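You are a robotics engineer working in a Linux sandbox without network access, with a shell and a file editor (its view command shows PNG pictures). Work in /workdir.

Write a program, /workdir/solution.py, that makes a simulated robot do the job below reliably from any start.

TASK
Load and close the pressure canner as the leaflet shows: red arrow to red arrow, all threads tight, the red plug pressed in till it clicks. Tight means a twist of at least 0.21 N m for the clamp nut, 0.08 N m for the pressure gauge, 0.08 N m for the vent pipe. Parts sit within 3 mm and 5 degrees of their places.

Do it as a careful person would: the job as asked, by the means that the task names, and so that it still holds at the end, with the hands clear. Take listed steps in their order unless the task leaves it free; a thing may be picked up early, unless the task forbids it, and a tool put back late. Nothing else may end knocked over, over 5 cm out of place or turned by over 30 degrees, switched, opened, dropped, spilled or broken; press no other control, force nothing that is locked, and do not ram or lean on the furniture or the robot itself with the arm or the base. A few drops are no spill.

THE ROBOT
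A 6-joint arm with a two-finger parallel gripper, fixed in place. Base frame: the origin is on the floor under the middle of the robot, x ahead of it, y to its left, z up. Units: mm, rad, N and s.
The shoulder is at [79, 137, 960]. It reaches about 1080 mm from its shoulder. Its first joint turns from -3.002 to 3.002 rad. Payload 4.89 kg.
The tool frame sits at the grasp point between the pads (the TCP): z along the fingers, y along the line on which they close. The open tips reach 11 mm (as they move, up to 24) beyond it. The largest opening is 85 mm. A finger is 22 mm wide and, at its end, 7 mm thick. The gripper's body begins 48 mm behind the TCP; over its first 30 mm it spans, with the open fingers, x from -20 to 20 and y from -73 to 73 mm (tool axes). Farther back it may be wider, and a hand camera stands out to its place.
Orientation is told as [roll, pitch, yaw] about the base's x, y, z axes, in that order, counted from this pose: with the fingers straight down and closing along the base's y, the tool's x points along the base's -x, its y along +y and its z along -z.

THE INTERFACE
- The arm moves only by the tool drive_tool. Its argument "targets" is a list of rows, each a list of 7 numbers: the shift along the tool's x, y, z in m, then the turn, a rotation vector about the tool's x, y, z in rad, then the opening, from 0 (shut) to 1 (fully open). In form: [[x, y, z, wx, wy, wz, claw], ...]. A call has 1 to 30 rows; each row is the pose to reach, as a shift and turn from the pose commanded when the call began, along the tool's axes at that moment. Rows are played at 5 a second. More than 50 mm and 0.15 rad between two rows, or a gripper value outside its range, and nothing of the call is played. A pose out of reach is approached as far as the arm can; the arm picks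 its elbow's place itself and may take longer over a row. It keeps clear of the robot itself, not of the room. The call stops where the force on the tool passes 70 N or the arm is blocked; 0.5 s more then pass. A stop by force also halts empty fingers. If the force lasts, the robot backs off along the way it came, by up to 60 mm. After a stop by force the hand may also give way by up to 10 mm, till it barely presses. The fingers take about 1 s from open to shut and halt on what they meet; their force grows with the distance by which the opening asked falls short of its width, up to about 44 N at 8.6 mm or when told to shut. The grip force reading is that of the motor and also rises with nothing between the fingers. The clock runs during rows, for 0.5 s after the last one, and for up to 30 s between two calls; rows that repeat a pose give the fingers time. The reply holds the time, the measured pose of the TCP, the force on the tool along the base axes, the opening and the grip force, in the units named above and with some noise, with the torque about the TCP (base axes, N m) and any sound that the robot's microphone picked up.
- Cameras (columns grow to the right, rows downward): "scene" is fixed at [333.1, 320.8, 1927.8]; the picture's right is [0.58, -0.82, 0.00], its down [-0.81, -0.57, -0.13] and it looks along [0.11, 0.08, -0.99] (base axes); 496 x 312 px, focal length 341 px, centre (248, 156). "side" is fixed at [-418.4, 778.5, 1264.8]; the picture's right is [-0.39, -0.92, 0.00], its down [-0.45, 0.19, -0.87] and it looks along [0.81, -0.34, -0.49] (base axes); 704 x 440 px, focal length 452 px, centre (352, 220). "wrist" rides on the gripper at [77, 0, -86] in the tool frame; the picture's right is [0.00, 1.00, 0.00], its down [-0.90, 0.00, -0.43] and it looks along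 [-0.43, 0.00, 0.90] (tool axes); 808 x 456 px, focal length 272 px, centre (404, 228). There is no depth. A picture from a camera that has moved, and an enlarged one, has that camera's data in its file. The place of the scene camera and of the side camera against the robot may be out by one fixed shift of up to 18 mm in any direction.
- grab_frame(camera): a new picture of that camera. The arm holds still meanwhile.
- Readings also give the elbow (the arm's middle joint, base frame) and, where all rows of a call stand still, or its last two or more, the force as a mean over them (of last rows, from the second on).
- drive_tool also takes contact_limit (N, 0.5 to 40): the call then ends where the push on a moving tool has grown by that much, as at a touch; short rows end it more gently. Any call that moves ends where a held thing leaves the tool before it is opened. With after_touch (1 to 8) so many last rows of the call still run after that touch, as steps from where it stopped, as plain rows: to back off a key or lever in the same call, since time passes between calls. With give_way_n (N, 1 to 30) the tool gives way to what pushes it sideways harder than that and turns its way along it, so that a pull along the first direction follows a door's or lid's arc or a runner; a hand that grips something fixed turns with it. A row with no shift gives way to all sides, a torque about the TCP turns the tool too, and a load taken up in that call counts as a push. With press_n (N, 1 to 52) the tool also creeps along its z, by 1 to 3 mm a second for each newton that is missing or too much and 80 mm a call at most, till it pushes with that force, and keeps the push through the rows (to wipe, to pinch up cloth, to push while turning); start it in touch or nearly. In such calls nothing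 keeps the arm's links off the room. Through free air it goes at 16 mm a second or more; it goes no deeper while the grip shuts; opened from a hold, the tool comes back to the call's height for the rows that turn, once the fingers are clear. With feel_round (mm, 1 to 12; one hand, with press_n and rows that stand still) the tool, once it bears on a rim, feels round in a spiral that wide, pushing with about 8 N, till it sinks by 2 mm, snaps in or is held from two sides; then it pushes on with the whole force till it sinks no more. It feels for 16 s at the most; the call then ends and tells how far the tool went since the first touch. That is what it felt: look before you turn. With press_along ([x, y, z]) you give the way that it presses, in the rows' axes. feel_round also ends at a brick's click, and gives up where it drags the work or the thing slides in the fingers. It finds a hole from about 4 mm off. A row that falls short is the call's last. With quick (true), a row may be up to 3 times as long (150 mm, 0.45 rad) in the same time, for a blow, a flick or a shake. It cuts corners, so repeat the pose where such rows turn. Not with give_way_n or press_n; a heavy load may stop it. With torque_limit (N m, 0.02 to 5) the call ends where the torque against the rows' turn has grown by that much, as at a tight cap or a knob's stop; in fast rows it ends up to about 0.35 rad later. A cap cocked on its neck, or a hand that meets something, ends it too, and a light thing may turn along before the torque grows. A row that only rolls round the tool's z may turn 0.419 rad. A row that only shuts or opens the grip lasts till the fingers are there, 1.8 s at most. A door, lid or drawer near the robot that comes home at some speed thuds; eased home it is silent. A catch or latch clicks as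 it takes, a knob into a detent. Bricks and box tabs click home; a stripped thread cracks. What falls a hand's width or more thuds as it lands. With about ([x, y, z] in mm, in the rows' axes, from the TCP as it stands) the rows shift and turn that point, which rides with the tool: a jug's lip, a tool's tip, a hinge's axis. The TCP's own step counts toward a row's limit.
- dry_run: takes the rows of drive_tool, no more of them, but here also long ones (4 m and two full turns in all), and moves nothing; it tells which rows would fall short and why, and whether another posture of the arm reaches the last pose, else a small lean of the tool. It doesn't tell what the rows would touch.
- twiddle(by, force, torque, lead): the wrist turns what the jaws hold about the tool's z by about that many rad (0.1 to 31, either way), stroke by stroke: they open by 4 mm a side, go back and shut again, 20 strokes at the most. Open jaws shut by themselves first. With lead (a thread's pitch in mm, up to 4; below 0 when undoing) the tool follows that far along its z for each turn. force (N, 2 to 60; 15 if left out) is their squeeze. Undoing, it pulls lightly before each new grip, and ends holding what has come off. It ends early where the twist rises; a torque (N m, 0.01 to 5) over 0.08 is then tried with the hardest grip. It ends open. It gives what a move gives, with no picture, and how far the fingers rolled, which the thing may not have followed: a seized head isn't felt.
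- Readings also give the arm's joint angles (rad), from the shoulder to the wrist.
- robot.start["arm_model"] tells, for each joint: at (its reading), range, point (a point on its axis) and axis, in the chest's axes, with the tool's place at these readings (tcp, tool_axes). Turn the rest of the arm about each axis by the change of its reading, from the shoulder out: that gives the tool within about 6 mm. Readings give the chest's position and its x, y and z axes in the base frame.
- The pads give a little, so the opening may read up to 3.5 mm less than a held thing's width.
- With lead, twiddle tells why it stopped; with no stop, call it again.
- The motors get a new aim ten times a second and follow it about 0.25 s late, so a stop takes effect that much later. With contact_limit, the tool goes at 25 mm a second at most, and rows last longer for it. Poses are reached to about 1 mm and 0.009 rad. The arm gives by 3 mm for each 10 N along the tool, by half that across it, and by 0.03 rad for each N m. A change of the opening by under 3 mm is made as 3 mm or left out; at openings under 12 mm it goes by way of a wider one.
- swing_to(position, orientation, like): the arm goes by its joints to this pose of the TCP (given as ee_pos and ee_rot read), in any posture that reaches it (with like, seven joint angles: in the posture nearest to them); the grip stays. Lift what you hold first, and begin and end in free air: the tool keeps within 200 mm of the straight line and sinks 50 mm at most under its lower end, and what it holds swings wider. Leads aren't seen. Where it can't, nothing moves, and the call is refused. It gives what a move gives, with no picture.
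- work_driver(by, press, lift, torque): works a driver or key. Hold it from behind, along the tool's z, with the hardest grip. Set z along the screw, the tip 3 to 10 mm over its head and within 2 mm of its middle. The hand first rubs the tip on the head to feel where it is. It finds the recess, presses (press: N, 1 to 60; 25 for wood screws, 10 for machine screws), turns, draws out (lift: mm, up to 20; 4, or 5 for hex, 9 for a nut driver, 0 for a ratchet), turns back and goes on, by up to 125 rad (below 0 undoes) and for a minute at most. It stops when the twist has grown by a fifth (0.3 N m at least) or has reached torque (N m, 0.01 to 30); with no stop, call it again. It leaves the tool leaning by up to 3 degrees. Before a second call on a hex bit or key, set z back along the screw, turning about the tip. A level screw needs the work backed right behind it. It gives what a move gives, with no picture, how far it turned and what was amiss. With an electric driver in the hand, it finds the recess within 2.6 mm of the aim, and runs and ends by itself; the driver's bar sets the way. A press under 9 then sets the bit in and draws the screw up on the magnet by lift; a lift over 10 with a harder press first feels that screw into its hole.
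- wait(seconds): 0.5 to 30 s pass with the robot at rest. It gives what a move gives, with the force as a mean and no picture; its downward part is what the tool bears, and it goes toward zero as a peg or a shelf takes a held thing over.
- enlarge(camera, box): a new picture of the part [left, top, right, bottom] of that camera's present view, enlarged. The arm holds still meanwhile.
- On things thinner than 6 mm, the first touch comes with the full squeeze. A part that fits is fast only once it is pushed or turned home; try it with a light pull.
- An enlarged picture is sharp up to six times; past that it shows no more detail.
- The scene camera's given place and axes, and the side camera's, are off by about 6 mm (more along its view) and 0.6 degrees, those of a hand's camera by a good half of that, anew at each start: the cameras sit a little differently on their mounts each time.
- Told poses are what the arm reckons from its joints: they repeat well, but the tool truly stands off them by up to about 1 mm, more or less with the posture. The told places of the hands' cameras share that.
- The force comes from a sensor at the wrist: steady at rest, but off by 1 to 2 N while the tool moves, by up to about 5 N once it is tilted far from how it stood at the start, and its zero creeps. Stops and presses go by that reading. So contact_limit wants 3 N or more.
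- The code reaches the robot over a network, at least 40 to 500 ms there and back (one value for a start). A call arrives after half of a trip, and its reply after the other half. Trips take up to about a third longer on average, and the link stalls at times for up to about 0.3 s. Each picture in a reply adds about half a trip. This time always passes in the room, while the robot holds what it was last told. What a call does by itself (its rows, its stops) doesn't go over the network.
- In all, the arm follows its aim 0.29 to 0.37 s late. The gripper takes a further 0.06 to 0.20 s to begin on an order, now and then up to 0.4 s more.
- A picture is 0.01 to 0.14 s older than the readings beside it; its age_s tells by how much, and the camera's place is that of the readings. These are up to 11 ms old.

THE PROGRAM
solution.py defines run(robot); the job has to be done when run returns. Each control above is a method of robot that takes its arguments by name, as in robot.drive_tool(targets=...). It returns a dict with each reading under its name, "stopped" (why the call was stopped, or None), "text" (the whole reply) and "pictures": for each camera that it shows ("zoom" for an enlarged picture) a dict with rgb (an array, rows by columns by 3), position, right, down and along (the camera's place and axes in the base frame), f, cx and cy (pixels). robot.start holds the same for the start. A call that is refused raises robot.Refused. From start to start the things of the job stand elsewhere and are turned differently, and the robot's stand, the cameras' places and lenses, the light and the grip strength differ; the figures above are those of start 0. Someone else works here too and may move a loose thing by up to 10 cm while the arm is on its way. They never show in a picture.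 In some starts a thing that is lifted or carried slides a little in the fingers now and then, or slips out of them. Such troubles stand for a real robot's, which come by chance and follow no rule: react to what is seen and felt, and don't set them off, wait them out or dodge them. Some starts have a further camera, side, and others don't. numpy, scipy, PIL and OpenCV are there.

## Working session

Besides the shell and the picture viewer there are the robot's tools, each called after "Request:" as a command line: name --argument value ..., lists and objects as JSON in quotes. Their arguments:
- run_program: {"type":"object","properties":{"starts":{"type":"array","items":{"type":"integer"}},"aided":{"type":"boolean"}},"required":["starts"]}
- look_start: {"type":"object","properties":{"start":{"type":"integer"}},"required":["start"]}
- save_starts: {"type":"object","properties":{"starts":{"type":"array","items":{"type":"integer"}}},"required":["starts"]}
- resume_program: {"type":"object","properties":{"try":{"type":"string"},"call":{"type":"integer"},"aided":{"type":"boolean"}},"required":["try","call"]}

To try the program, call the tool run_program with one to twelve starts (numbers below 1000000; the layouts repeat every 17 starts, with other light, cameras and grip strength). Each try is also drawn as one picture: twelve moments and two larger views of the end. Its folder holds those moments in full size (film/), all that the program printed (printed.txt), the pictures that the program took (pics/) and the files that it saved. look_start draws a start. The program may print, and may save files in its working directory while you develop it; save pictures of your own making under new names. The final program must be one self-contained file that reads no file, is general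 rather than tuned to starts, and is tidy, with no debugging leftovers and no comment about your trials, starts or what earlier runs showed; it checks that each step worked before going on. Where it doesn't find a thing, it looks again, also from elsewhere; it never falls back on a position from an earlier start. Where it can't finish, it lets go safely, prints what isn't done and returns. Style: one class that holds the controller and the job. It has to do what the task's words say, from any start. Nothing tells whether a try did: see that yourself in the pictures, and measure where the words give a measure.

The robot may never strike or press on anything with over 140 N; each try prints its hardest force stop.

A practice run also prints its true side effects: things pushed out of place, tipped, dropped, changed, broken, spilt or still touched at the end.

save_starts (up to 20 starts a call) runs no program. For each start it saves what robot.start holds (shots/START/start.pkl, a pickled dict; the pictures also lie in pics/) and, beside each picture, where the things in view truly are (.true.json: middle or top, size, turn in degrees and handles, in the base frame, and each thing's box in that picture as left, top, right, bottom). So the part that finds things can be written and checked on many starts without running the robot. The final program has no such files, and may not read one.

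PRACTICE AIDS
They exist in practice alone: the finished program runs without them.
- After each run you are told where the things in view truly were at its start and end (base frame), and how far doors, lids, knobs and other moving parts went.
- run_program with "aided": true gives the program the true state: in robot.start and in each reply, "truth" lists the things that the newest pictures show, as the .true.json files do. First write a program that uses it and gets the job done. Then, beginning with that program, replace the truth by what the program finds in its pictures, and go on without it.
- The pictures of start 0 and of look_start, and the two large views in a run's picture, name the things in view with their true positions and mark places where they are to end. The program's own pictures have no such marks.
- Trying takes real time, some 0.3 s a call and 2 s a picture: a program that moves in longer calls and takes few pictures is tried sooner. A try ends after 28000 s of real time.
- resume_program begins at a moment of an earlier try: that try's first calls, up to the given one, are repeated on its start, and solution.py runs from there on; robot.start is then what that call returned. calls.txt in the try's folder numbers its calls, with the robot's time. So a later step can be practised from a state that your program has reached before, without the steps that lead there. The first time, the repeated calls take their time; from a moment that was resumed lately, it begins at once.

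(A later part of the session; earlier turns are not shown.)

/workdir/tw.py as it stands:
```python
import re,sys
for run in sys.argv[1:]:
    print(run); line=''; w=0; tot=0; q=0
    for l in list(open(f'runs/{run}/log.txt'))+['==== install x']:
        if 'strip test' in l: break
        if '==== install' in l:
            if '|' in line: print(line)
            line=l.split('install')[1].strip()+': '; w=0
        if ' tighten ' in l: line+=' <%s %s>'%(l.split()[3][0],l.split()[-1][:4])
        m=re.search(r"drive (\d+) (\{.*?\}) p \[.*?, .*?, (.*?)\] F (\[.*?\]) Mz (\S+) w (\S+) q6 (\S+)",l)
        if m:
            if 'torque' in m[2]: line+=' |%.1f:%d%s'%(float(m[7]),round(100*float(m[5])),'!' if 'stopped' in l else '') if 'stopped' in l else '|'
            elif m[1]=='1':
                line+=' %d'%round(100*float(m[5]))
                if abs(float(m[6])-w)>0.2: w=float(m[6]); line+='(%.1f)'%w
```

```bash
cd /workdir; grep -h "heard" runs/02[45]_start*/log.txt | sed 's/.*heard/heard/' | sort | uniq -c; grep -n "refit\|====" runs/025_start354/log.txt | cut -c1-170 | head -70; cat x_strip.py
```

```text
     12 heard: snap']
3:  67.5 #33 ==== install rack 0
10: 124.8 #47 refit None True sup 0.83 d [ 0.1 -0.3  0.4] tilt 0.0 dyaw -0.0 
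11: 124.8 #47 refit pot True sup 0.83 d [ 0. -0.  0.] tilt 0.0 dyaw -0.0 
16: 145.7 #56 ==== install jar 0
22: 179.5 #70 refit None True sup 0.88 d [ 0.1  0.2 -0.4] tilt 0.0 dyaw -0.0 
23: 179.5 #70 refit rack True sup 0.88 d [ 0.  -0.1  0. ] tilt 0.0 dyaw -0.0 
25: 183.3 #73 refit None True sup 0.88 d [-0. -0. -0.] tilt 0.0 dyaw -0.0 
29: 207.3 #84 refit None True sup 0.89 d [-0.2 -0.1 -0. ] tilt 0.0 dyaw -0.0 
30: 207.3 #84 refit pot True sup 0.91 d [0.  0.1 0. ] tilt 0.0 dyaw -0.0 
31: 207.3 #84 refit rack True sup 0.88 d [-0.  -0.1  0. ] tilt 0.0 dyaw 2.9 
32: 207.3 #84 ==== install jar 1
38: 245.2 #100 refit None True sup 0.88 d [-0.1  0.2 -0. ] tilt 0.0 dyaw 0.0 
39: 245.2 #100 refit rack True sup 0.85 d [ 0.  0. -0.] tilt 0.0 dyaw 0.0 
41: 249.0 #103 refit None True sup 0.89 d [0. 0. 0.] tilt 0.0 dyaw 0.0 
45: 272.7 #114 refit None True sup 0.88 d [ 0.1 -0.1 -0.1] tilt 0.0 dyaw -0.1 
46: 272.7 #114 refit pot True sup 0.90 d [-0.  -0.  -0.1] tilt 0.0 dyaw 0.1 
47: 272.7 #114 refit rack True sup 0.87 d [-0.  0.  0.] tilt 0.0 dyaw -2.9 
48: 272.7 #114 ==== install jar 2
54: 309.1 #130 refit None True sup 0.89 d [ 0.2 -0.2 -0.1] tilt 0.0 dyaw -0.1 
55: 309.1 #130 refit rack True sup 0.84 d [-0.1  0.   0. ] tilt 0.0 dyaw 0.0 
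57: 312.8 #133 refit None True sup 0.88 d [ 0. -0. -0.] tilt 0.0 dyaw 0.0 
61: 336.4 #144 refit None True sup 0.89 d [-0.2  0.2  0.1] tilt 0.0 dyaw -0.0 
62: 336.4 #144 refit pot True sup 0.90 d [-0.   0.  -0.1] tilt 0.0 dyaw 0.0 
63: 336.4 #144 refit rack True sup 0.89 d [-0. -0.  0.] tilt 0.0 dyaw -2.9 
64: 336.4 #144 ==== install jar 3
70: 366.8 #158 refit None True sup 0.86 d [ 0.2 -0.2  0.2] tilt 0.0 dyaw -0.0 
71: 366.8 #158 refit rack True sup 0.84 d [ 0. -0.  0.] tilt 0.0 dyaw -0.0 
73: 370.9 #161 refit None True sup 0.86 d [-0.  0.  0.] tilt 0.0 dyaw 0.0 
77: 394.4 #172 refit None True sup 0.89 d [0.  0.1 0. ] tilt 0.0 dyaw 0.0 
78: 394.4 #172 refit pot True sup 0.91 d [-0.   0.  -0.1] tilt 0.0 dyaw 0.1 
79: 394.4 #172 refit rack True sup 0.89 d [ 0. -0.  0.] tilt 0.0 dyaw -0.0 
80: 394.4 #172 ==== install lid 0
87: 430.5 #187 refit None True sup 0.76 d [-0.7 -0.   0.1] tilt 0.0 dyaw 0.1 
88: 430.5 #187 refit pot True sup 0.67 d [ 0.   0.2 -0.2] tilt 0.0 dyaw 0.0 
93: 446.9 #196 ==== install nut 0
99: 479.6 #212 refit None True sup 0.91 d [ 0.2  0.2 -0.7] tilt 0.0 dyaw 0.0 
100: 479.6 #212 refit pot True sup 0.84 d [0.3 0.  0.4] tilt 0.0 dyaw 0.1 
102: 486.9 #216 refit None True sup 0.89 d [-0. -0. -0.] tilt 0.0 dyaw -0.0 
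120: 594.5 #260 ==== install nut 1
126: 625.6 #276 refit None True sup 0.92 d [-0.3 -0.1  0.3] tilt 0.0 dyaw -0.0 
127: 625.6 #276 refit pot True sup 0.90 d [-0.  -0.1 -0.2] tilt 0.0 dyaw -0.0 
129: 631.4 #279 refit None True sup 0.71 d [-0. -0. -0.] tilt 0.0 dyaw 0.0 
145: 739.7 #321 ==== install nut 2
151: 774.1 #338 refit None True sup 0.91 d [ 0.1 -0.2 -0.2] tilt 0.0 dyaw 0.1 
152: 774.1 #338 refit pot True sup 0.90 d [ 0.   0.1 -0.1] tilt 0.0 dyaw -0.0 
154: 779.2 #341 refit None True sup 0.85 d [ 0.  0. -0.] tilt 0.0 dyaw 0.0 
170: 891.4 #383 ==== install nut 3
177: 938.4 #407 refit None True sup 0.86 d [-0.1  0.3 -0.1] tilt 0.0 dyaw -0.0 
178: 938.4 #407 refit pot True sup 0.85 d [ 0.2 -0.1 -0.1] tilt 0.0 dyaw -0.0 
180: 944.3 #410 refit None True sup 0.80 d [-0. -0. -0.] tilt 0.0 dyaw 0.0 
185: 984.6 #424 refit None True sup 0.81 d [-1.3 -3.7  0. ] tilt 0.0 dyaw -0.9 
275:1347.4 #616 ==== install gauge 0
280:1383.3 #632 refit None True sup 0.88 d [ 0.1 -0.4  0. ] tilt 0.0 dyaw -0.2 
281:1383.3 #632 refit lid True sup 0.87 d [0. 0. 0.] tilt 0.0 dyaw -0.0 
283:1388.5 #635 refit None True sup 0.86 d [-0. -0. -0.] tilt 0.0 dyaw 0.0 
300:1461.5 #669 ==== install pipe 0
306:1497.2 #686 refit None True sup 0.86 d [ 0.2 -0.2  0.1] tilt 0.0 dyaw -0.1 
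307:1497.2 #686 refit lid True sup 0.85 d [0.  0.  0.1] tilt 0.0 dyaw -0.0 
309:1503.5 #689 refit None True sup 0.73 d [-0. -0.  0.] tilt 0.0 dyaw 0.0 
325:1579.1 #723 ==== install plug 0
331:1610.1 #739 refit None True sup 0.83 d [ 0.1 -0.1 -0.2] tilt 0.0 dyaw 0.1 
332:1610.1 #739 refit lid True sup 0.80 d [ 0. -0. -0.] tilt 0.0 dyaw 0.0 
334:1615.0 #742 refit None True sup 0.87 d [-0.  0. -0.] tilt 0.0 dyaw -0.0 
341:1645.2 #756 ==== install weight 0
347:1678.4 #773 refit None True sup 0.83 d [0.1 0.1 0. ] tilt 0.0 dyaw -0.0 
348:1678.4 #773 refit lid True sup 0.80 d [0. 0. 0.] tilt 0.0 dyaw -0.0 
350:1683.6 #776 refit None True sup 0.82 d [-0. -0. -0.] tilt 0.0 dyaw -0.0 

def special(L):
    L.work()
    if int(L.robot.start['ee_pos'][0] * 10) % 2 or not [t for t in L.things if t['kind'] == 'plug' and t['state'] == 'fitted']: return
    print('strip test')
    for thing in [t for t in L.things if t['kind'] == 'nut'][:2] + [L.fitted('gauge')]:
        kind = thing['kind']; width, period = PARTS[kind]['grip'][1], np.radians(PARTS[kind]['period'])
        square = -wrap(yaw_of(thing["frame"]) + np.pi / 2 - yaw_of(L.rolled(thing['frame'][:3, 3], -UP, 0)), period)
        L.opening = width + 14
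        L.come_from_above(thing, thing['frame'][2, 3] + SEATS[kind]['tips'] + tip_reach(width), square)
        out = ['zero %.2f' % L.reply['moment'][2]]; L.grip(0)
        for step, count in ((-0.08, 16), (0.08, 14), (0.025, 50)):
            out.append('|')
            for k in range(count):
                L.roll_by(step); out.append('%d' % round(100 * L.reply['moment'][2]) + ('H' if 'heard' in L.reply['text'] else '') + ('(%.2f,%.1f)' % (L.reply['joint angles'][6] - square, L.reply['width']) if k % 5 == 4 else ''))
                if 'crack' in L.reply['text'] or L.reply['stopped'] or L.reply['moment'][2] > 2.2: break
        log('STRIP', kind, ' '.join(out))
        L.grip(width + 12); L.withdraw()
    L.stand_clear()
```

View /workdir/runs/025_start354/film.png

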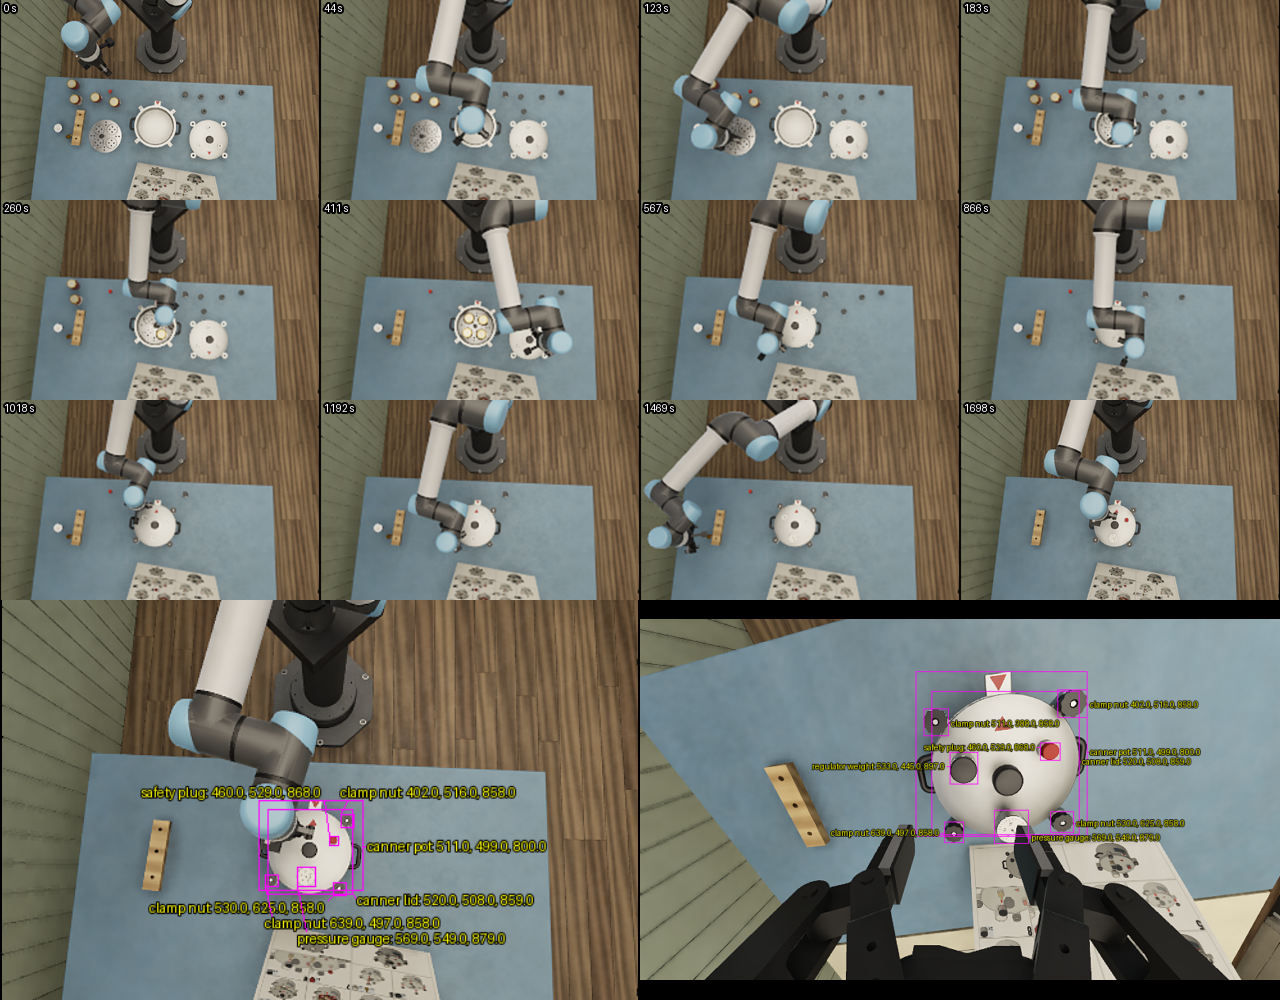

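```bash
cd /workdir && sed -n 170,192p runs/025_start354/log.txt | cut -c1-260; grep -h STRIP runs/*/log.txt | cut -c1-500 | head; python tw.py 025_start354 025_start350 025_start341 025_start352 025_start353 025_start355 024_start311 024_start312 024_start314 024_start315 | grep -v "^nut [012]" | cut -c1-520
```

```text
 891.4 #383 ==== install nut 3
 901.8 #389 register weight 0.84 [279 491 732] t0 
 912.8 #395 register nut 0.97 [137 641 732] t0 
 912.8 #395 plan lean 0 tilt 0 roll -0.2 w 30 open 52 at [ 0.   0.  27.2]
 919.7 #398 pregrasp sup 0.98 d [ 0.4 -0.4 -0.2] tilt 0.0 dyaw 0.0 col 0.95 
 924.8 #400    drive 8 {'contact_limit': 6} p [136.5, 640.8, 759.2] F [0.1, 0.3, 0.4] Mz 0.01 w 53.3 q6 -0.236  
 926.7 #401 picked w 30.1
 938.4 #407 refit None True sup 0.86 d [-0.1  0.3 -0.1] tilt 0.0 dyaw -0.0 
 938.4 #407 refit pot True sup 0.85 d [ 0.2 -0.1 -0.1] tilt 0.0 dyaw -0.0 
 944.3 #410 hold sup 0.96 d [ 0.1 -0.4 -4.4] tilt 0.8 dyaw -0.2 moved [ 0.2 -0.4  0.5] 
 944.3 #410 refit None True sup 0.80 d [-0. -0. -0.] tilt 0.0 dyaw 0.0 
 949.2 #412    drive 15 {'contact_limit': 6} p [513.4, 391.9, 888.2] F [-0.7, -0.7, -0.2] Mz 0.01 w 30.1 q6 -0.002 stopped in row 10: the force on the tool changed by as much as was asked; the commanded po 
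 949.2 #412    height over seat 15.0 off [-0.04 -0.08]
 967.1 #413    drive 3 {'press_n': 9, 'feel_round': 3} p [509.6, 387.8, 881.5] F [-4.9, 3.6, 8.3] Mz -0.01 w 30.1 q6 0.007  ['the tool went since the first touch: [-3.5, -3.7, -0.2]']
 967.1 #413    height over seat 8.3 off [-3.7  -4.23]
 984.6 #424 refit None True sup 0.81 d [-1.3 -3.7  0. ] tilt 0.0 dyaw -0.9 
 984.6 #424 inspect sup 0.91 d [ 0.5 -0.1  0.3] tilt 0.4 dyaw 10.0 
 999.3 #428    drive 9 {'contact_limit': 6} p [510.7, 387.9, 885.2] F [0.7, 0.1, 0.5] Mz 0.01 w 45.3 q6 -2.499  
1005.9 #430    drive 14 {'torque_limit': 0.08} p [510.5, 388.3, 884.2] F [0.2, 0.7, 0.3] Mz 0.03 w 30.4 q6 2.896  
1018.2 #434    drive 14 {'torque_limit': 0.08} p [510.6, 388.3, 883.4] F [0.1, 0.4, 3.4] Mz 0.04 w 30.4 q6 2.899  
1029.7 #438    drive 14 {'torque_limit': 0.08} p [510.6, 388.4, 881.8] F [2.5, 4.2, 0.5] Mz 0.02 w 30.4 q6 2.899  
1043.2 #442    drive 14 {'torque_limit': 0.08} p [510.7, 388.5, 881.3] F [3.3, 3.2, 2.9] Mz 0.04 w 30.4 q6 2.901  
1056.2 #446    drive 14 {'torque_limit': 0.08} p [510.5, 388.2, 879.8] F [0.2, 0.4, 0.1] Mz 0.04 w 30.1 q6 2.899  
1691.2 #881 STRIP nut zero 0.03 | -41 -27 -7 -40 -83(-0.37,30.8) -76 -64 -53 -40 -30(-0.79,31.6) -19 -30 -70 -72 -62(-1.17,31.6) -52 | 41 29 9 50 87(-0.91,30.8) 74 62 49 40 28(-0.48,31.2) 10 54 83 68 | 58 67 52 63 53(-0.05,31.6) 46 48 48 41 35(0.08,31.6) 35 32 25 17 19(0.21,30.8) 4 15 25 43 58(0.32,30.4) 75 76 88 74 73(0.44,31.2) 71 65 59 61 65(0.57,31.6) 53 54 53 41 41(0.70,31.6) 40 37 32 23 27(0.84,31.2) 16 12 7 29 37(0.96,30.4) 55 70 72 86 82(1.07,30.8)
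1783.8 #968 STRIP nut zero 0.03 | -2 0 -2 -1 0(-0.40,31.6) -1 -2 -2 -2 -1(-0.80,31.6) 0 0 -2 -2 -2(-1.19,31.6) -1 | 6 4 5 4 3(-0.88,31.6) 4 6 7 8 5(-0.48,31.6) 5 5 8 6 | 5 7 9 9 9(-0.04,31.6) 9 19 47 42 39(0.08,31.6) 36 31 26 23 9(0.22,30.8) 14 22 37 57 69(0.32,30.4) 82 89 80 73 75(0.44,31.2) 73 69 64 60 58(0.57,31.6) 54 50 46 44 40(0.70,31.6) 35 32 27 24 21(0.83,30.8) 12 25 37 53 62(0.94,30.4) 80 92 88 78 78(1.07,31.2)
1873.2 #1054 STRIP gauge zero 0.01 | -12 -13 -11 -7 -4(-0.39,44.9) -1 -1 0 -2 0(-0.79,44.9) 0 -1 2 1 0(-1.19,44.9) -1 | 3 3 3 3 4(-0.88,44.9) 3 4 5 2 5(-0.48,44.9) 4 11 12 14 | 15 17 16 18 17(-0.04,44.9) 19 36 73 78 91(0.06,44.5) 98 107 115 100 94(0.18,44.9) 91 85 81 63 66(0.32,44.9) 74 81 94 100 110(0.43,44.9) 119 101 95 89 85(0.57,44.9) 83 63 69 73 86(0.69,44.5) 99 109 116 114 98(0.81,44.9) 94 90 86 64 65(0.94,44.9) 70 77 90 97 110(1.05,44.5)
1748.6 #897 STRIP nut zero 0.04 | -33 -21 0 -33 -68(-0.37,30.8) -56 -42 -41 -27 -19(-0.79,31.2) -5 -31 -71 -61 -55(-1.18,31.6) -44 | 35 22 7 51 72(-0.90,30.8) 63 54 40 30 24(-0.49,31.2) 7 48 82 54 | 64 55 57 52 50(-0.05,31.6) 43 43 41 8 35(0.08,31.6) 31 27 18 19 14(0.21,30.8) 6 5 24 47 54(0.33,30.4) 57 75 72 66 66(0.44,31.2) 49 59 55 43 43(0.58,31.6) 48 42 42 42 34(0.71,31.6) 29 30 27 20 17(0.83,31.2) 16 5 8 25 33(0.95,30.4) 48 55 75 71 66(1.07,30.8)
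1846.0 #985 STRIP nut zero 0.04 | -25 -17 -3 -35 -34(-0.39,30.4) -25 -18 -15 -10 -4(-0.79,30.4) -2 -2 -2 -2 -2(-1.20,30.4) -1 | 4 5 5 4 7(-0.88,30.0) 9 11 15 24 34(-0.49,30.0) 38 49 55 68 | 65 74 76 77 54(-0.05,30.8) 70 66 71 64 59(0.07,31.2) 56 55 49 48 48(0.20,31.6) 37 39 32 39 26(0.33,31.6) 27 26 22 17 19(0.46,31.2) 9 6 21 28 48(0.57,30.4) 54 74 81 72 63(0.69,30.8) 69 62 63 63 51(0.82,31.6) 51 49 46 47 44(0.95,31.6) 33 34 31 32 22(1.08,31.6)
1937.3 #1071 STRIP gauge zero 0.03 | -12 -10 -6 -5 -3(-0.40,44.9) 0 0 0 0 1(-0.79,44.9) 0 1 0 1 1(-1.19,44.9) 1 | 2 5 5 5 4(-0.88,44.9) 4 4 3 4 3(-0.48,44.9) 7 10 13 15 | 17 17 17 15 17(-0.04,44.9) 17 38 81 77 70(0.07,44.9) 49 58 66 74 83(0.19,44.4) 87 97 105 85 84(0.31,44.9) 78 73 66 54 61(0.45,44.4) 66 76 87 95 97(0.56,44.9) 92 84 82 74 70(0.70,44.9) 48 54 64 68 78(0.82,44.4) 89 87 106 86 82(0.94,44.9) 79 74 68 50 60(1.07,44.4)
025_start354
nut 3: |||||| |1.3:-11! 16(30.1) <T 0.09> 21(30.4) 26 18 35 <T 0.21> 20 18 17 29 19 26 30 43 <T 0.24> 26 31 <T 0.21> 21 23 28 31 <T 0.22> 41 42 36 43 57 <T 0.38> 45 36 45(30.7) 51 <T 0.37> 24(30.4) 33 33 35 54 <T 0.39> 41 40 45 45 53 <T 0.39> 56(30.7) <T 0.39> 59 <T 0.38> 63 <T 0.45> 60(30.4) <T 0.36>
gauge 0: ||| |0.5:-10! 13(44.3) 15 16 15 14 84 <T 0.76>
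pipe 0: ||| |0.7:-6! 16(20.8) 14 17 15 43 <T 0.42>
025_start350
nut 3: |||||| |1.2:-9! 11(30.0) 14 18 <T 0.11> 32(30.5) 33 <T 0.24> 19 21 19 26 33 <T 0.20> 27 30 33 <T 0.20> 26 30 32 34 <T 0.19> 32 49 48 49 60 <T 0.42> 40 31 35 48 50 <T 0.36> 42 40 48 53 <T 0.31> 37 42 52 <T 0.38> 68 <T 0.42> 50 <T 0.42> 54 <T 0.37> 54 <T 0.37>
gauge 0: ||| |1.2:-3! 9(44.9) 10 11 11 13 14 16 15 14 59 <T 0.57>
pipe 0: ||| |0.3:-7! 14(20.9) 14 38 <T 0.34>
025_start341
nut 3: |||||| |1.3:-10! 5(30.1) 8 13 <T 0.06> 41(30.4) <T 0.25> 15(30.1) 21 26 30(30.4) 33 33 35 <T 0.19> 13 21 24 30(30.1) 25(30.4) 31 40 <T 0.24> 21(30.1) 20 22 29 29(30.4) <T 0.17> 48 <T 0.28> 46 <T 0.27> 47 <T 0.28> 32 38 37 22 57 <T 0.30> 42 56 <T 0.30> 42 54 <T 0.32> 45 48 <T 0.31> 58(30.8) <T 0.37>
pipe 0: ||| |0.2:-17! 10(20.9) 9 10 13 37 <T 0.36>
gauge 0: ||| |1.1:-7! 4(44.5) 5 6 8 9 10 11 11 10 50 <T 0.46>
025_start352
nut 3: |||||| |1.3:-14! 17(30.4) <T 0.12> 18(30.0) 24 25(30.4) 33 39 <T 0.26> 26 31 30 29(30.0) 36(30.4) <T 0.21> 25(30.0) 17 31 36(30.4) <T 0.22> 20(30.0) 29 28(30.4) 29 40 <T 0.23> 42 43 53 <T 0.37> 47 49 48 45 49 62 <T 0.39> 41 39 43 42 56 <T 0.41> 43 49 55 <T 0.36> 62(30.7) <T 0.43> 66 <T 0.47> 62 <T 0.41> 54(30.4) <T 0.35>
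pipe 0: ||| |0.2:-9! 15(20.8) 14 15 14 15 17 44 <T 0.38>
gauge 0: ||| |0.5:4! 6(44.6) 8 10 10 12 14 14 16 17 16 16 47 <T 0.53>
025_start353
nut 3: |||||| |1.4:-11! 11(30.0) 13 <T 0.07> 20(30.3) 30 16 21 25 32 <T 0.21> 19 16 24 31 32 <T 0.17> 20(30.0) 22 25 29 15(30.3) 19 36 <T 0.25> 21 14 20 30 <T 0.19> 49 36 53 <T 0.30> 43 38 48 <T 0.29> 45 34 53 49 <T 0.33> 34 43 42 50 <T 0.30> 54 <T 0.42> 53 <T 0.29> 63 <T 0.44> 55 <T 0.30>
pipe 0: ||| |0.4:-13! 12(20.7) 14 12 12 23 51 <T 0.46>
gauge 0: ||| |0.3:-4! 6(44.7) 7 9 10 5 12 10 12 3 84 <T 0.84>
025_start355
nut 3: |||||| |1.3:-9! 12(30.4) 12 12 15 <T 0.12> 23 23 43 <T 0.28> 26 14 27 34 <T 0.19> 19 24(30.1) 27 24 25(30.4) 33 <T 0.22> 21 21 31 27 39 <T 0.25> 45 48 <T 0.31> 42 33 46 47 57 <T 0.34> 46 41 42 49 51 <T 0.34> 40 41 47 57 <T 0.32> 62 <T 0.39> 60(30.8) <T 0.38> 57 <T 0.38> 56 <T 0.39>
gauge 0: ||| |1.2:-6! 11(44.8) 10 13 12 14 14 14 14 44 <T 0.54>
pipe 0: ||| |0.3:-12! 17(20.9) 42 <T 0.39>
024_start311
nut 3: |||||| |1.3:-9! 9(30.4) 12 15 <T 0.08> 31 <T 0.17> 23(30.0) 21(30.4) 21 27 29 37 29 43 <T 0.26> 20(30.0) 17 25(30.4) 31 33 <T 0.20> 20 23 24 25 20 37 <T 0.21> 39 42 46 46 55 <T 0.36> 45(30.8) 49 <T 0.33> 42(30.4) 36 42 50 <T 0.30> 41 43 47 50 <T 0.32> 53(30.8) <T 0.32> 49 <T 0.32> 64(30.4) <T 0.42> 53(30.8) <T 0.40>
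gauge 0: ||| |0.2:-7! 8(44.8) 8 10 12 12 12 12 13 60 <T 0.56>
pipe 0: ||| |1.5:-7! 11(20.8) 12 13 12 13 34 <T 0.32>
024_start312
nut 3: |||||| |1.4:-6! 9(30.4) 12 16 <T 0.10> 24 17 19 38 <T 0.23> 17 30 31 27 37 <T 0.21> 24 22 23 20 34 39 <T 0.24> 23 26 33 <T 0.24> 49 49 36 54 <T 0.36> 41 41 48 58 <T 0.39> 42 38 40 37 39 58 <T 0.39> 30 41 40 37 56 <T 0.33> 63(30.8) <T 0.43> 60(30.4) <T 0.45> 69(30.8) <T 0.46> 61(30.4) <T 0.40>
gauge 0: ||| |0.7:3! 7(44.8) 6 9 8 10 11 13 14 14 15 14 82 <T 0.78>
pipe 0: ||| |0.4:-13! 14(20.9) 14 14 35 <T 0.34>
024_start314
nut 3: |||||| |1.3:-8! 10(30.4) 10 13 12 17 <T 0.10> 40(30.1) <T 0.23> 18 20 20 25 34(30.4) 38 <T 0.21> 24 27 31 37 <T 0.22> 27 17 33 37 <T 0.27> 48 54 <T 0.34> 40 39 46 44 46 63 <T 0.50> 40(30.1) 45(30.4) 47 47 48 60 <T 0.39> 39 29 45 49 49 64 <T 0.45> 57 <T 0.38> 59(30.7) <T 0.43> 69(30.4) <T 0.48> 71(30.7) <T 0.50>
pipe 0: ||| |0.2:-11! 15(20.8) 22 52 <T 0.49>
gauge 0: ||| |0.4:-3! 10(45.0) 8 11 12 13 15 16 15 15 58 <T 0.57>
024_start315
nut 3: |||||| |1.4:-10! 15(30.5) <T 0.10> 31 34 <T 0.23> 18 19 29(30.0) 30 33 37(30.5) 37 <T 0.18> 30 <T 0.16> 20 23 25 30 27 29(30.0) 37 37(30.5) <T 0.23> 38 43 34 52 <T 0.30> 33 43 55 <T 0.36> 35 39 43(30.0) 40(30.5) 46 41 52 <T 0.32> 49 <T 0.34> 53 <T 0.37> 58 <T 0.37> 55 <T 0.36> 56 <T 0.31>
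gauge 0: ||| |0.9:0! 6(44.9) 6 8 10 11 11 13 14 15 14 47 <T 0.41>
pipe 0: ||| |0.3:-2! 14(20.9) 15 15 20 46 <T 0.43>
```

```bash
cd /workdir && cat src/a_geometry.py src/b_shapes.py src/c_parts.py
```

```text
UP = np.array([0.0, 0.0, 1.0])
TOOL_DOWN = np.diag([-1.0, 1.0, -1.0])


# ---------------------------------------------------------------- geometry

def unit(v):
    v = np.asarray(v, float)
    return v / np.maximum(np.linalg.norm(v, axis=-1, keepdims=True), 1e-9)


def dot(a, b):
    return np.sum(a * b, axis=-1)


def cross(a, b):
    return np.array([a[1] * b[2] - a[2] * b[1], a[2] * b[0] - a[0] * b[2], a[0] * b[1] - a[1] * b[0]])


def wrap(angle, period=2 * np.pi):
    return (angle + period / 2) % period - period / 2


def polar(radius, angle, z=0.0):
    return np.stack(np.broadcast_arrays(radius * np.cos(angle), radius * np.sin(angle), z), -1)


def turn(vector):
    return Rotation.from_rotvec(vector).as_matrix()


def turn_of(axes):
    return Rotation.from_matrix(axes).as_rotvec()


def turn_between(a, b):
    """The shortest turn that takes the direction a to b."""
    normal = np.cross(a, b)
    return turn(unit(normal) * np.arctan2(np.linalg.norm(normal), a @ b))


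def pose(position=(0, 0, 0), axes=np.eye(3)):
    frame = np.eye(4)
    frame[:3, :3], frame[:3, 3] = axes, position
    return frame


def inverse(frame):
    return np.linalg.inv(frame)


def apply(frame, points):
    return np.asarray(points, float) @ frame[:3, :3].T + frame[:3, 3]


def shifted(frame, shift):
    return pose(frame[:3, 3] + shift, frame[:3, :3])


def spun(frame, angle):
    return frame @ pose(axes=turn(angle * UP))


def tilt_of(frame):
    return np.arccos(np.clip(frame[2, 2], -1, 1))


def yaw_of(frame):
    return np.arctan2(frame[1, 0], frame[0, 0])


def gap(a, b):
    """The level distance between two frames."""
    return np.linalg.norm(a[:2, 3] - b[:2, 3])


def ramp(x, low, high):
    return np.clip((x - low) / (high - low), 0, 1)


# ---------------------------------------------------------------- shapes of the parts
# A shape is a set of tables in the part's own frame (origin under its middle, z up):
#   edges   point, tangent, the normals of the two faces that meet there, radius of rounding
#   skin    point, normal, colour class
#   blocks  upright cylinders (x, y, bottom, top, radius) that hide things and stand in the way

TABLE, LIGHT, CREAM, DARK, GREY, RED, BRASS, GOLD, WOOD, STEEL = range(10)


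def table(*columns):
    """Columns side by side; single values and single vectors are repeated in every row."""
    columns = [np.atleast_2d(np.asarray(c, float)) for c in columns]
    rows = max(len(c) for c in columns)
    return np.hstack([np.broadcast_to(c, (rows, c.shape[1])) for c in columns])


def angles(count):
    return (np.arange(count) + 0.5) * 2 * np.pi / count


def circle(radius, z, at=(0, 0, 0), where=None, normal=UP):
    """A circle drawn on a level face."""
    a = angles(int(np.clip(radius * 2, 12, 96))) if where is None else where
    return {"edges": table(polar(radius, a, z) + at, polar(1, a + np.pi / 2), normal, normal, 0)}


def lines(*corners, normals=(UP, UP), count=5):
    """Straight edges from corner to corner."""
    corners, along = np.array(corners, float), (np.arange(count)[:, None] + 0.5) / count
    return {"edges": np.vstack([table(a + along * (b - a), unit(b - a), *normals, 0)
                                for a, b in zip(corners, corners[1:])])}


def paint(colour, radius, z, at=(0, 0, 0), count=12, normal=UP):
    """A ring of points of one colour on a level face."""
    return {"skin": table(polar(radius, angles(count), z) + at, normal, colour)}


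def drum(radius, bottom, top, colour=None, at=(0, 0, 0), rounding=(0, 0), lobes=0.0):
    """An upright cylinder with rounded ends, or with ten lobes of the given height."""
    a = angles(60 if lobes else int(np.clip(radius * 2, 12, 96)))
    reach = radius - lobes * np.cos(10 * a)
    tangent = unit(polar(reach, a + np.pi / 2) + polar(10 * lobes * np.sin(10 * a), a))
    out = np.cross(tangent, UP)
    edges = [table(polar(reach - r, a, z - side * r) + at, tangent, out, side * UP, r)
             for z, side, r in ((bottom, -1, rounding[0]), (top, 1, rounding[1]))]
    levels = np.linspace(bottom + rounding[0], top - rounding[1], 7)[1:-1]
    if not lobes:
        edges += [table(polar(0, 0, levels) + at, UP, polar(1, q), polar(1, q + np.pi / 2), radius) for q in angles(4)]
    shape = {"edges": np.vstack(edges), **block(radius - lobes, bottom + rounding[0], top - rounding[1], at)}
    if colour is not None:
        a = angles(12)
        shape["skin"] = np.vstack([table(polar(radius, a, z) + at, polar(1, a), colour) for z in levels[[0, -1]]])
    return shape


def prism(corners, bottom, top, colour):
    """An upright prism over a polygon whose corners run anticlockwise."""
    corners = np.array(corners, float)
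    sides = np.roll(corners, -1, 0) - corners
    outs = unit(np.cross(sides, UP))
    pieces = []
    for k, (a, side, out) in enumerate(zip(corners, sides, outs)):
        count = int(np.clip(np.linalg.norm(side) / 8, 4, 16))
        pieces += [lines(a + z * UP, a + side + z * UP, normals=(out, face), count=count)
                   for z, face in ((bottom, -UP), (top, UP))]
        pieces.append(lines(a + bottom * UP, a + top * UP, normals=(out, outs[k - 1])))
        pieces += [{"skin": table(a + side * s + UP * (bottom + h * (top - bottom)), out, colour)}
                   for s in (0.3, 0.7) for h in (0.25, 0.75)]
    return join(*pieces)


def hexagon(flats, bottom, top):
    return join(prism(polar(flats / np.sqrt(3), angles(6)), bottom, top, BRASS), block(flats / 2, bottom, top))


def block(radius, bottom, top, at=(0, 0, 0)):
    return {"blocks": table(at[0], at[1], bottom, top, radius)}


def arrow(tip, base, half, z):
    corners = np.array([[0, tip, z], [-half, base, z], [half, base, z]])
    inner = 0.5 * corners + 0.5 * corners.mean(0)
    return join(lines(*corners, corners[0]), {"skin": table(np.tile(inner, (3, 1)), UP, RED)})


def join(*pieces):
    return {key: np.vstack([np.empty((0, width))] + [p[key] for p in pieces if key in p])
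            for key, width in (("edges", 13), ("skin", 7), ("blocks", 5))}


def carried(shape, frame):
    """The edges and blocks of an upright shape, as seen from the outside of its frame."""
    edges, blocks = shape["edges"].copy(), shape["blocks"].copy()
    edges[:, :12] = (edges[:, :12].reshape(-1, 3) @ frame[:3, :3].T).reshape(-1, 12)
    edges[:, :3] += frame[:3, 3]
    blocks[:, :3] = apply(frame, blocks[:, :3])
    blocks[:, 3] += blocks[:, 2] - shape["blocks"][:, 2]
    return {"edges": edges, "blocks": blocks}


STUDS = polar(119.0, angles(4))
RINGS = polar(51.9, angles(4))
BOSSES = dict(zip(("gauge", "pipe", "plug"), polar(64.0, np.radians([90, -30, 210]))))
POT_RIM, POT_FLOOR, STUD_TOP, LID_SEAT = 104.8, 6.2, 131.0, 97.8
RACK_PLATE, LUG_TOP, LID_TOP, BOSS_TOP, STEM, HOLDER_TOP = 5.0, 17.5, 23.5, 33.6, 8.0, 20.0


def pot_shape():
    rim = angles(96)
    rim = rim[(abs(wrap(rim - np.pi / 4, np.pi / 2)) > 0.14) & (abs(wrap(rim + np.pi / 2)) > 0.19)]
    tab = [(-15.8, -108, 103.3), (-15.8, -128.7, 103.3), (15.8, -128.7, 103.3), (15.8, -108, 103.3)]
    handle = ((112, -28), (126, -20), (126, 0), (126, 20), (112, 28))
    return join(circle(106, POT_RIM, where=rim), circle(95.1, POT_RIM), lines(*tab), arrow(-109.4, -128.7, 12, 103.3),
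                paint(LIGHT, 100.5, POT_RIM, count=24), block(105, 0, POT_FLOOR), block(18, 95, 103, (0, -116, 0)),
                *[block(5.5, 0, POT_RIM - 0.5, at) for at in polar(100.5, angles(80))],
                *[join(drum(3.3, POT_RIM, STUD_TOP, at=at), block(14, 88, 103, at)) for at in STUDS],
                *[block(13, 62, 84, (side * x, y)) for side in (-1, 1) for x, y in handle])


def lid_shape():
    lugs = [join(drum(14.6, 7.8, LUG_TOP, at=at), circle(6.2, LUG_TOP, at), paint(LIGHT, 10.5, LUG_TOP, at, 4))
            for at in STUDS]
    bosses = [join(drum(12, 24, BOSS_TOP, at=at), circle(6, BOSS_TOP, at)) for at in BOSSES.values()]
    return join(drum(104.6, 6.2, 17.6), *lugs, *bosses, drum(19.5, 33, 53, rounding=(2.6, 2.6)),
                arrow(-80.5, -62.8, 10.9, 24), paint(LIGHT, 92, 21), paint(DARK, 10, 53), block(75, 17, 23))


def rack_shape():
    square = angles(4) + np.pi / 4
    spots = np.vstack([at + polar(14, square) for at in RINGS] + [polar(59.9, square), polar(75.9, square)])
    return join(circle(89, RACK_PLATE), drum(10.7, 68, 88, rounding=(2.3, 2.3)), block(88, 0, RACK_PLATE),
                *[circle(3.8, RACK_PLATE, at) for at in spots], *[circle(31.4, 19, at, angles(24)) for at in RINGS],
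                {"skin": table(spots + RACK_PLATE * UP, UP, DARK)}, paint(DARK, 4, 88, count=6),
                *[paint(LIGHT, 14, RACK_PLATE, at, 4) for at in RINGS], paint(LIGHT, 85, RACK_PLATE))


def holder_shape():
    spots = [(x, y, 20) for x in (-14, 14) for y in np.linspace(-88, 88, 9)]
    blocks = [block(11.5, 0, 20, (x, y)) for x in (-11.5, 11.5) for y in np.linspace(-85, 85, 19)]
    return join(prism([(22.5, -95, 0), (22.5, 95, 0), (-22.5, 95, 0), (-22.5, -95, 0)], 0, 20, STEEL),
                {"skin": table(spots * 2, UP, WOOD)}, *[circle(5.3, 20, (0, y, 0)) for y in (-65, 0, 65)], *blocks)


# keys:   a colour that gives the part away, a point amid that colour, and the least and greatest radius of the patch
# period: the turn about its axis after which the part looks the same (0: round)
# rests:  the tilts (degrees) at which it can lie
# grip:   the height and width of the place where the fingers take it, and the lowest height their tips may reach
# flats:  how many sides it has there on which the pads lie flat, if it is not round
PARTS = {
    "pot": dict(shape=pot_shape(), keys=[(RED, (0, -122, 103.3), 2.5, 9)], period=360, rests=[0]),
    "lid": dict(shape=lid_shape(), keys=[(RED, (0, -69, 24), 2.5, 9)], period=360, rests=[0], grip=(43, 39, 33)),
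    "rack": dict(shape=rack_shape(), keys=[(DARK, (0, 0, 80), 7, 17)], period=90, rests=[0], grip=(78, 21.5, 65)),
    "jar": dict(shape=join(circle(19.2, 70), drum(24.4, 56.2, 70, GOLD, rounding=(0, 1.8)),
                           drum(26.6, 0, 53.3, rounding=(3, 4)), paint(CREAM, 12, 70), paint(GOLD, 21.5, 70),
                           {"skin": drum(26.6, -2, 60, RED)["skin"]}),
                keys=[(CREAM, (0, 0, 70), 10, 27), (RED, (0, 0, 28), 7, 30)], period=0, rests=[0, 90],
                grip=(63, 49, 54)),
    "holder": dict(shape=holder_shape(), keys=[(WOOD, (0, 0, 15), 14, 32)], period=180, rests=[0]),
    "gauge": dict(shape=join(drum(22.1, 21.8, 42, STEEL, rounding=(1, 2.7)), circle(19.9, 42),
                             hexagon(18.2, STEM, 21.8), drum(4.6, 0, STEM), paint(LIGHT, 8, 42), paint(LIGHT, 15, 42),
                             paint(BRASS, 7, STEM, count=6, normal=-UP), paint(STEEL, 16, 21.8, normal=-UP)),
                  keys=[(LIGHT, (0, 0, 42), 6, 25), (BRASS, (0, 0, 13), 3.5, 13)], period=60, rests=[0, 53, 92, 180],
                  grip=(32, 44.5, 20)),
    "pipe": dict(shape=join(drum(4.5, 0, STEM, BRASS), hexagon(20.6, STEM, 21.8),
                            drum(3.9, 21.8, 44, BRASS, rounding=(0, 2)), paint(BRASS, 7, 21.8, count=6)),
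                 keys=[(BRASS, (0, 0, 15), 5, 15), (GOLD, (0, 0, 15), 5, 15)], period=60, rests=[90, 65, 0],
                 grip=(15, 23, 4.5), flats=6),
    "nut": dict(shape=join(drum(14.8, 5, 17, DARK, lobes=0.6), circle(5, 17), paint(GREY, 10, 17),
                           drum(8.9, 0, 5), circle(5, 0, normal=-UP), paint(GREY, 7, 0, normal=-UP)),
                keys=[(DARK, (0, 0, 12), 7, 20), (GREY, (0, 0, 12), 7, 20)], period=36, rests=[0, 180, 90],
                grip=(11, 30.5, 3.5), flats=10),
    "weight": dict(shape=join(drum(15.7, 18.5, 26, DARK, rounding=(0, 1.5)), drum(15.5, 0, 18.5, STEEL),
                              paint(GREY, 5, 26), paint(GREY, 12, 26), circle(5.9, 0, normal=-UP),
                              paint(LIGHT, 11, 0, normal=-UP), paint(DARK, 2, 0, count=6, normal=-UP)),
                   keys=[(DARK, (0, 0, 24), 3, 20), (GREY, (0, 0, 24), 7, 20), (LIGHT, (0, 0, 0), 10, 17)],
                   period=0, rests=[0, 90, 180], grip=(15, 31.5, 6)),
    "plug": dict(shape=join(drum(10.4, STEM, 21, RED, rounding=(1.4, 2.4)), drum(4.5, 0, STEM, RED), paint(RED, 5, 21),
                            paint(RED, 7.5, STEM, normal=-UP)),
                 keys=[(RED, (0, 0, 15), 5.5, 14)], period=0, rests=[0, 55, 90, 180], grip=(14.5, 21, 10)),
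}


# The steps of the leaflet in their order; the nuts are taken crosswise.
# base:   the part that carries it
# places: where its origin belongs in the base's frame
# turns:  its turns there, if they matter
# hover:  a height over its place at which it is clear of the base
# rest:   the height over its place to which it goes by itself
# slack:  how much higher than that it may seem to stop, if less than 3 mm
# twist:  the torque (N m) to which its thread is turned down; the nuts are only snugged at first
# tips:   the height on the part to which the fingertips reach while they turn it
FITTED = {name: boss + (BOSS_TOP - STEM) * UP for name, boss in BOSSES.items()}
SEATS = {
    "rack": dict(base="pot", places=[POT_FLOOR * UP], turns=np.arange(4) * np.pi / 2, hover=140, rest=0),
    "jar": dict(base="rack", places=RINGS + RACK_PLATE * UP, hover=135, rest=0),
    "lid": dict(base="pot", places=[LID_SEAT * UP], turns=[0], hover=45, rest=0),
    "nut": dict(base="pot", places=STUDS[[0, 2, 1, 3]] + (LID_SEAT + LUG_TOP) * UP,
                hover=27, rest=7, twist=0.13, tips=7.5),
    "pipe": dict(base="lid", places=[FITTED["pipe"]], hover=20, rest=4, slack=1.8, twist=0.25, tips=10.5),
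    "gauge": dict(base="lid", places=[FITTED["gauge"]], hover=20, rest=4, slack=1.8, twist=0.25, tips=22),
    "plug": dict(base="lid", places=[FITTED["plug"]], hover=20, rest=1.5),
    "weight": dict(base="lid", places=[FITTED["pipe"] + 26 * UP], hover=30, rest=0),
}
BASES = ("pot", "rack", "lid")
LOOK_ALIKES = (["nut", "weight"], ["jar", "gauge"])
PITCH = 1.25
NUT_TWISTS = (0.3, 0.48, 0.48)   # N m, round by round; about two thirds stay, well over the 0.21 that count as tight


# ---------------------------------------------------------------- the hand

FULL_OPENING = 85.0
HAND_BALLS = np.array([[77, 0, -92, 22], [45, 0, -105, 22], [0, 0, -105, 42], [0, 0, -150, 45], [0, 0, -200, 45]])


def tip_reach(opening):
    """How far the fingertips stand beyond the TCP; the fingers swing on links."""
    return 11 + np.sqrt(57.5 ** 2 - (opening / 2 - 5.5) ** 2) - 44


@lru_cache(maxsize=64)
def finger_pieces(opening):
    """The convex pieces of both fingers, each as a cloud of points in the tool frame."""
    face = np.array([opening / 2, tip_reach(opening)])
    profiles = [(11, face + [(0, 0), (7.2, 0), (0, -38), (7.2, -38)]),
                (8, face + [(7, -3), (16, -3), (7, -42), (15, -42)]),
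                (19.5, [face + (1, -42), face + (13, -42), (7, -80), (21, -80)]),
                (14, [face + (13, -42), face + (32, -48), (21, -80), (69, -85)]),
                (37, [(0, -66), (36, -66), (0, -85), (38, -85)])]
    x, across, back = (g.reshape(-1, 1) for g in np.meshgrid(np.linspace(-1, 1, 5), [0, 0.5, 1], np.linspace(0, 1, 5)))
    weights = np.hstack([(1 - across) * (1 - back), across * (1 - back), (1 - across) * back, across * back])
    return np.array([np.hstack([x * half, weights @ np.array(corners)]) * (1, side, 1)
                     for half, corners in profiles for side in (-1, 1)])
```

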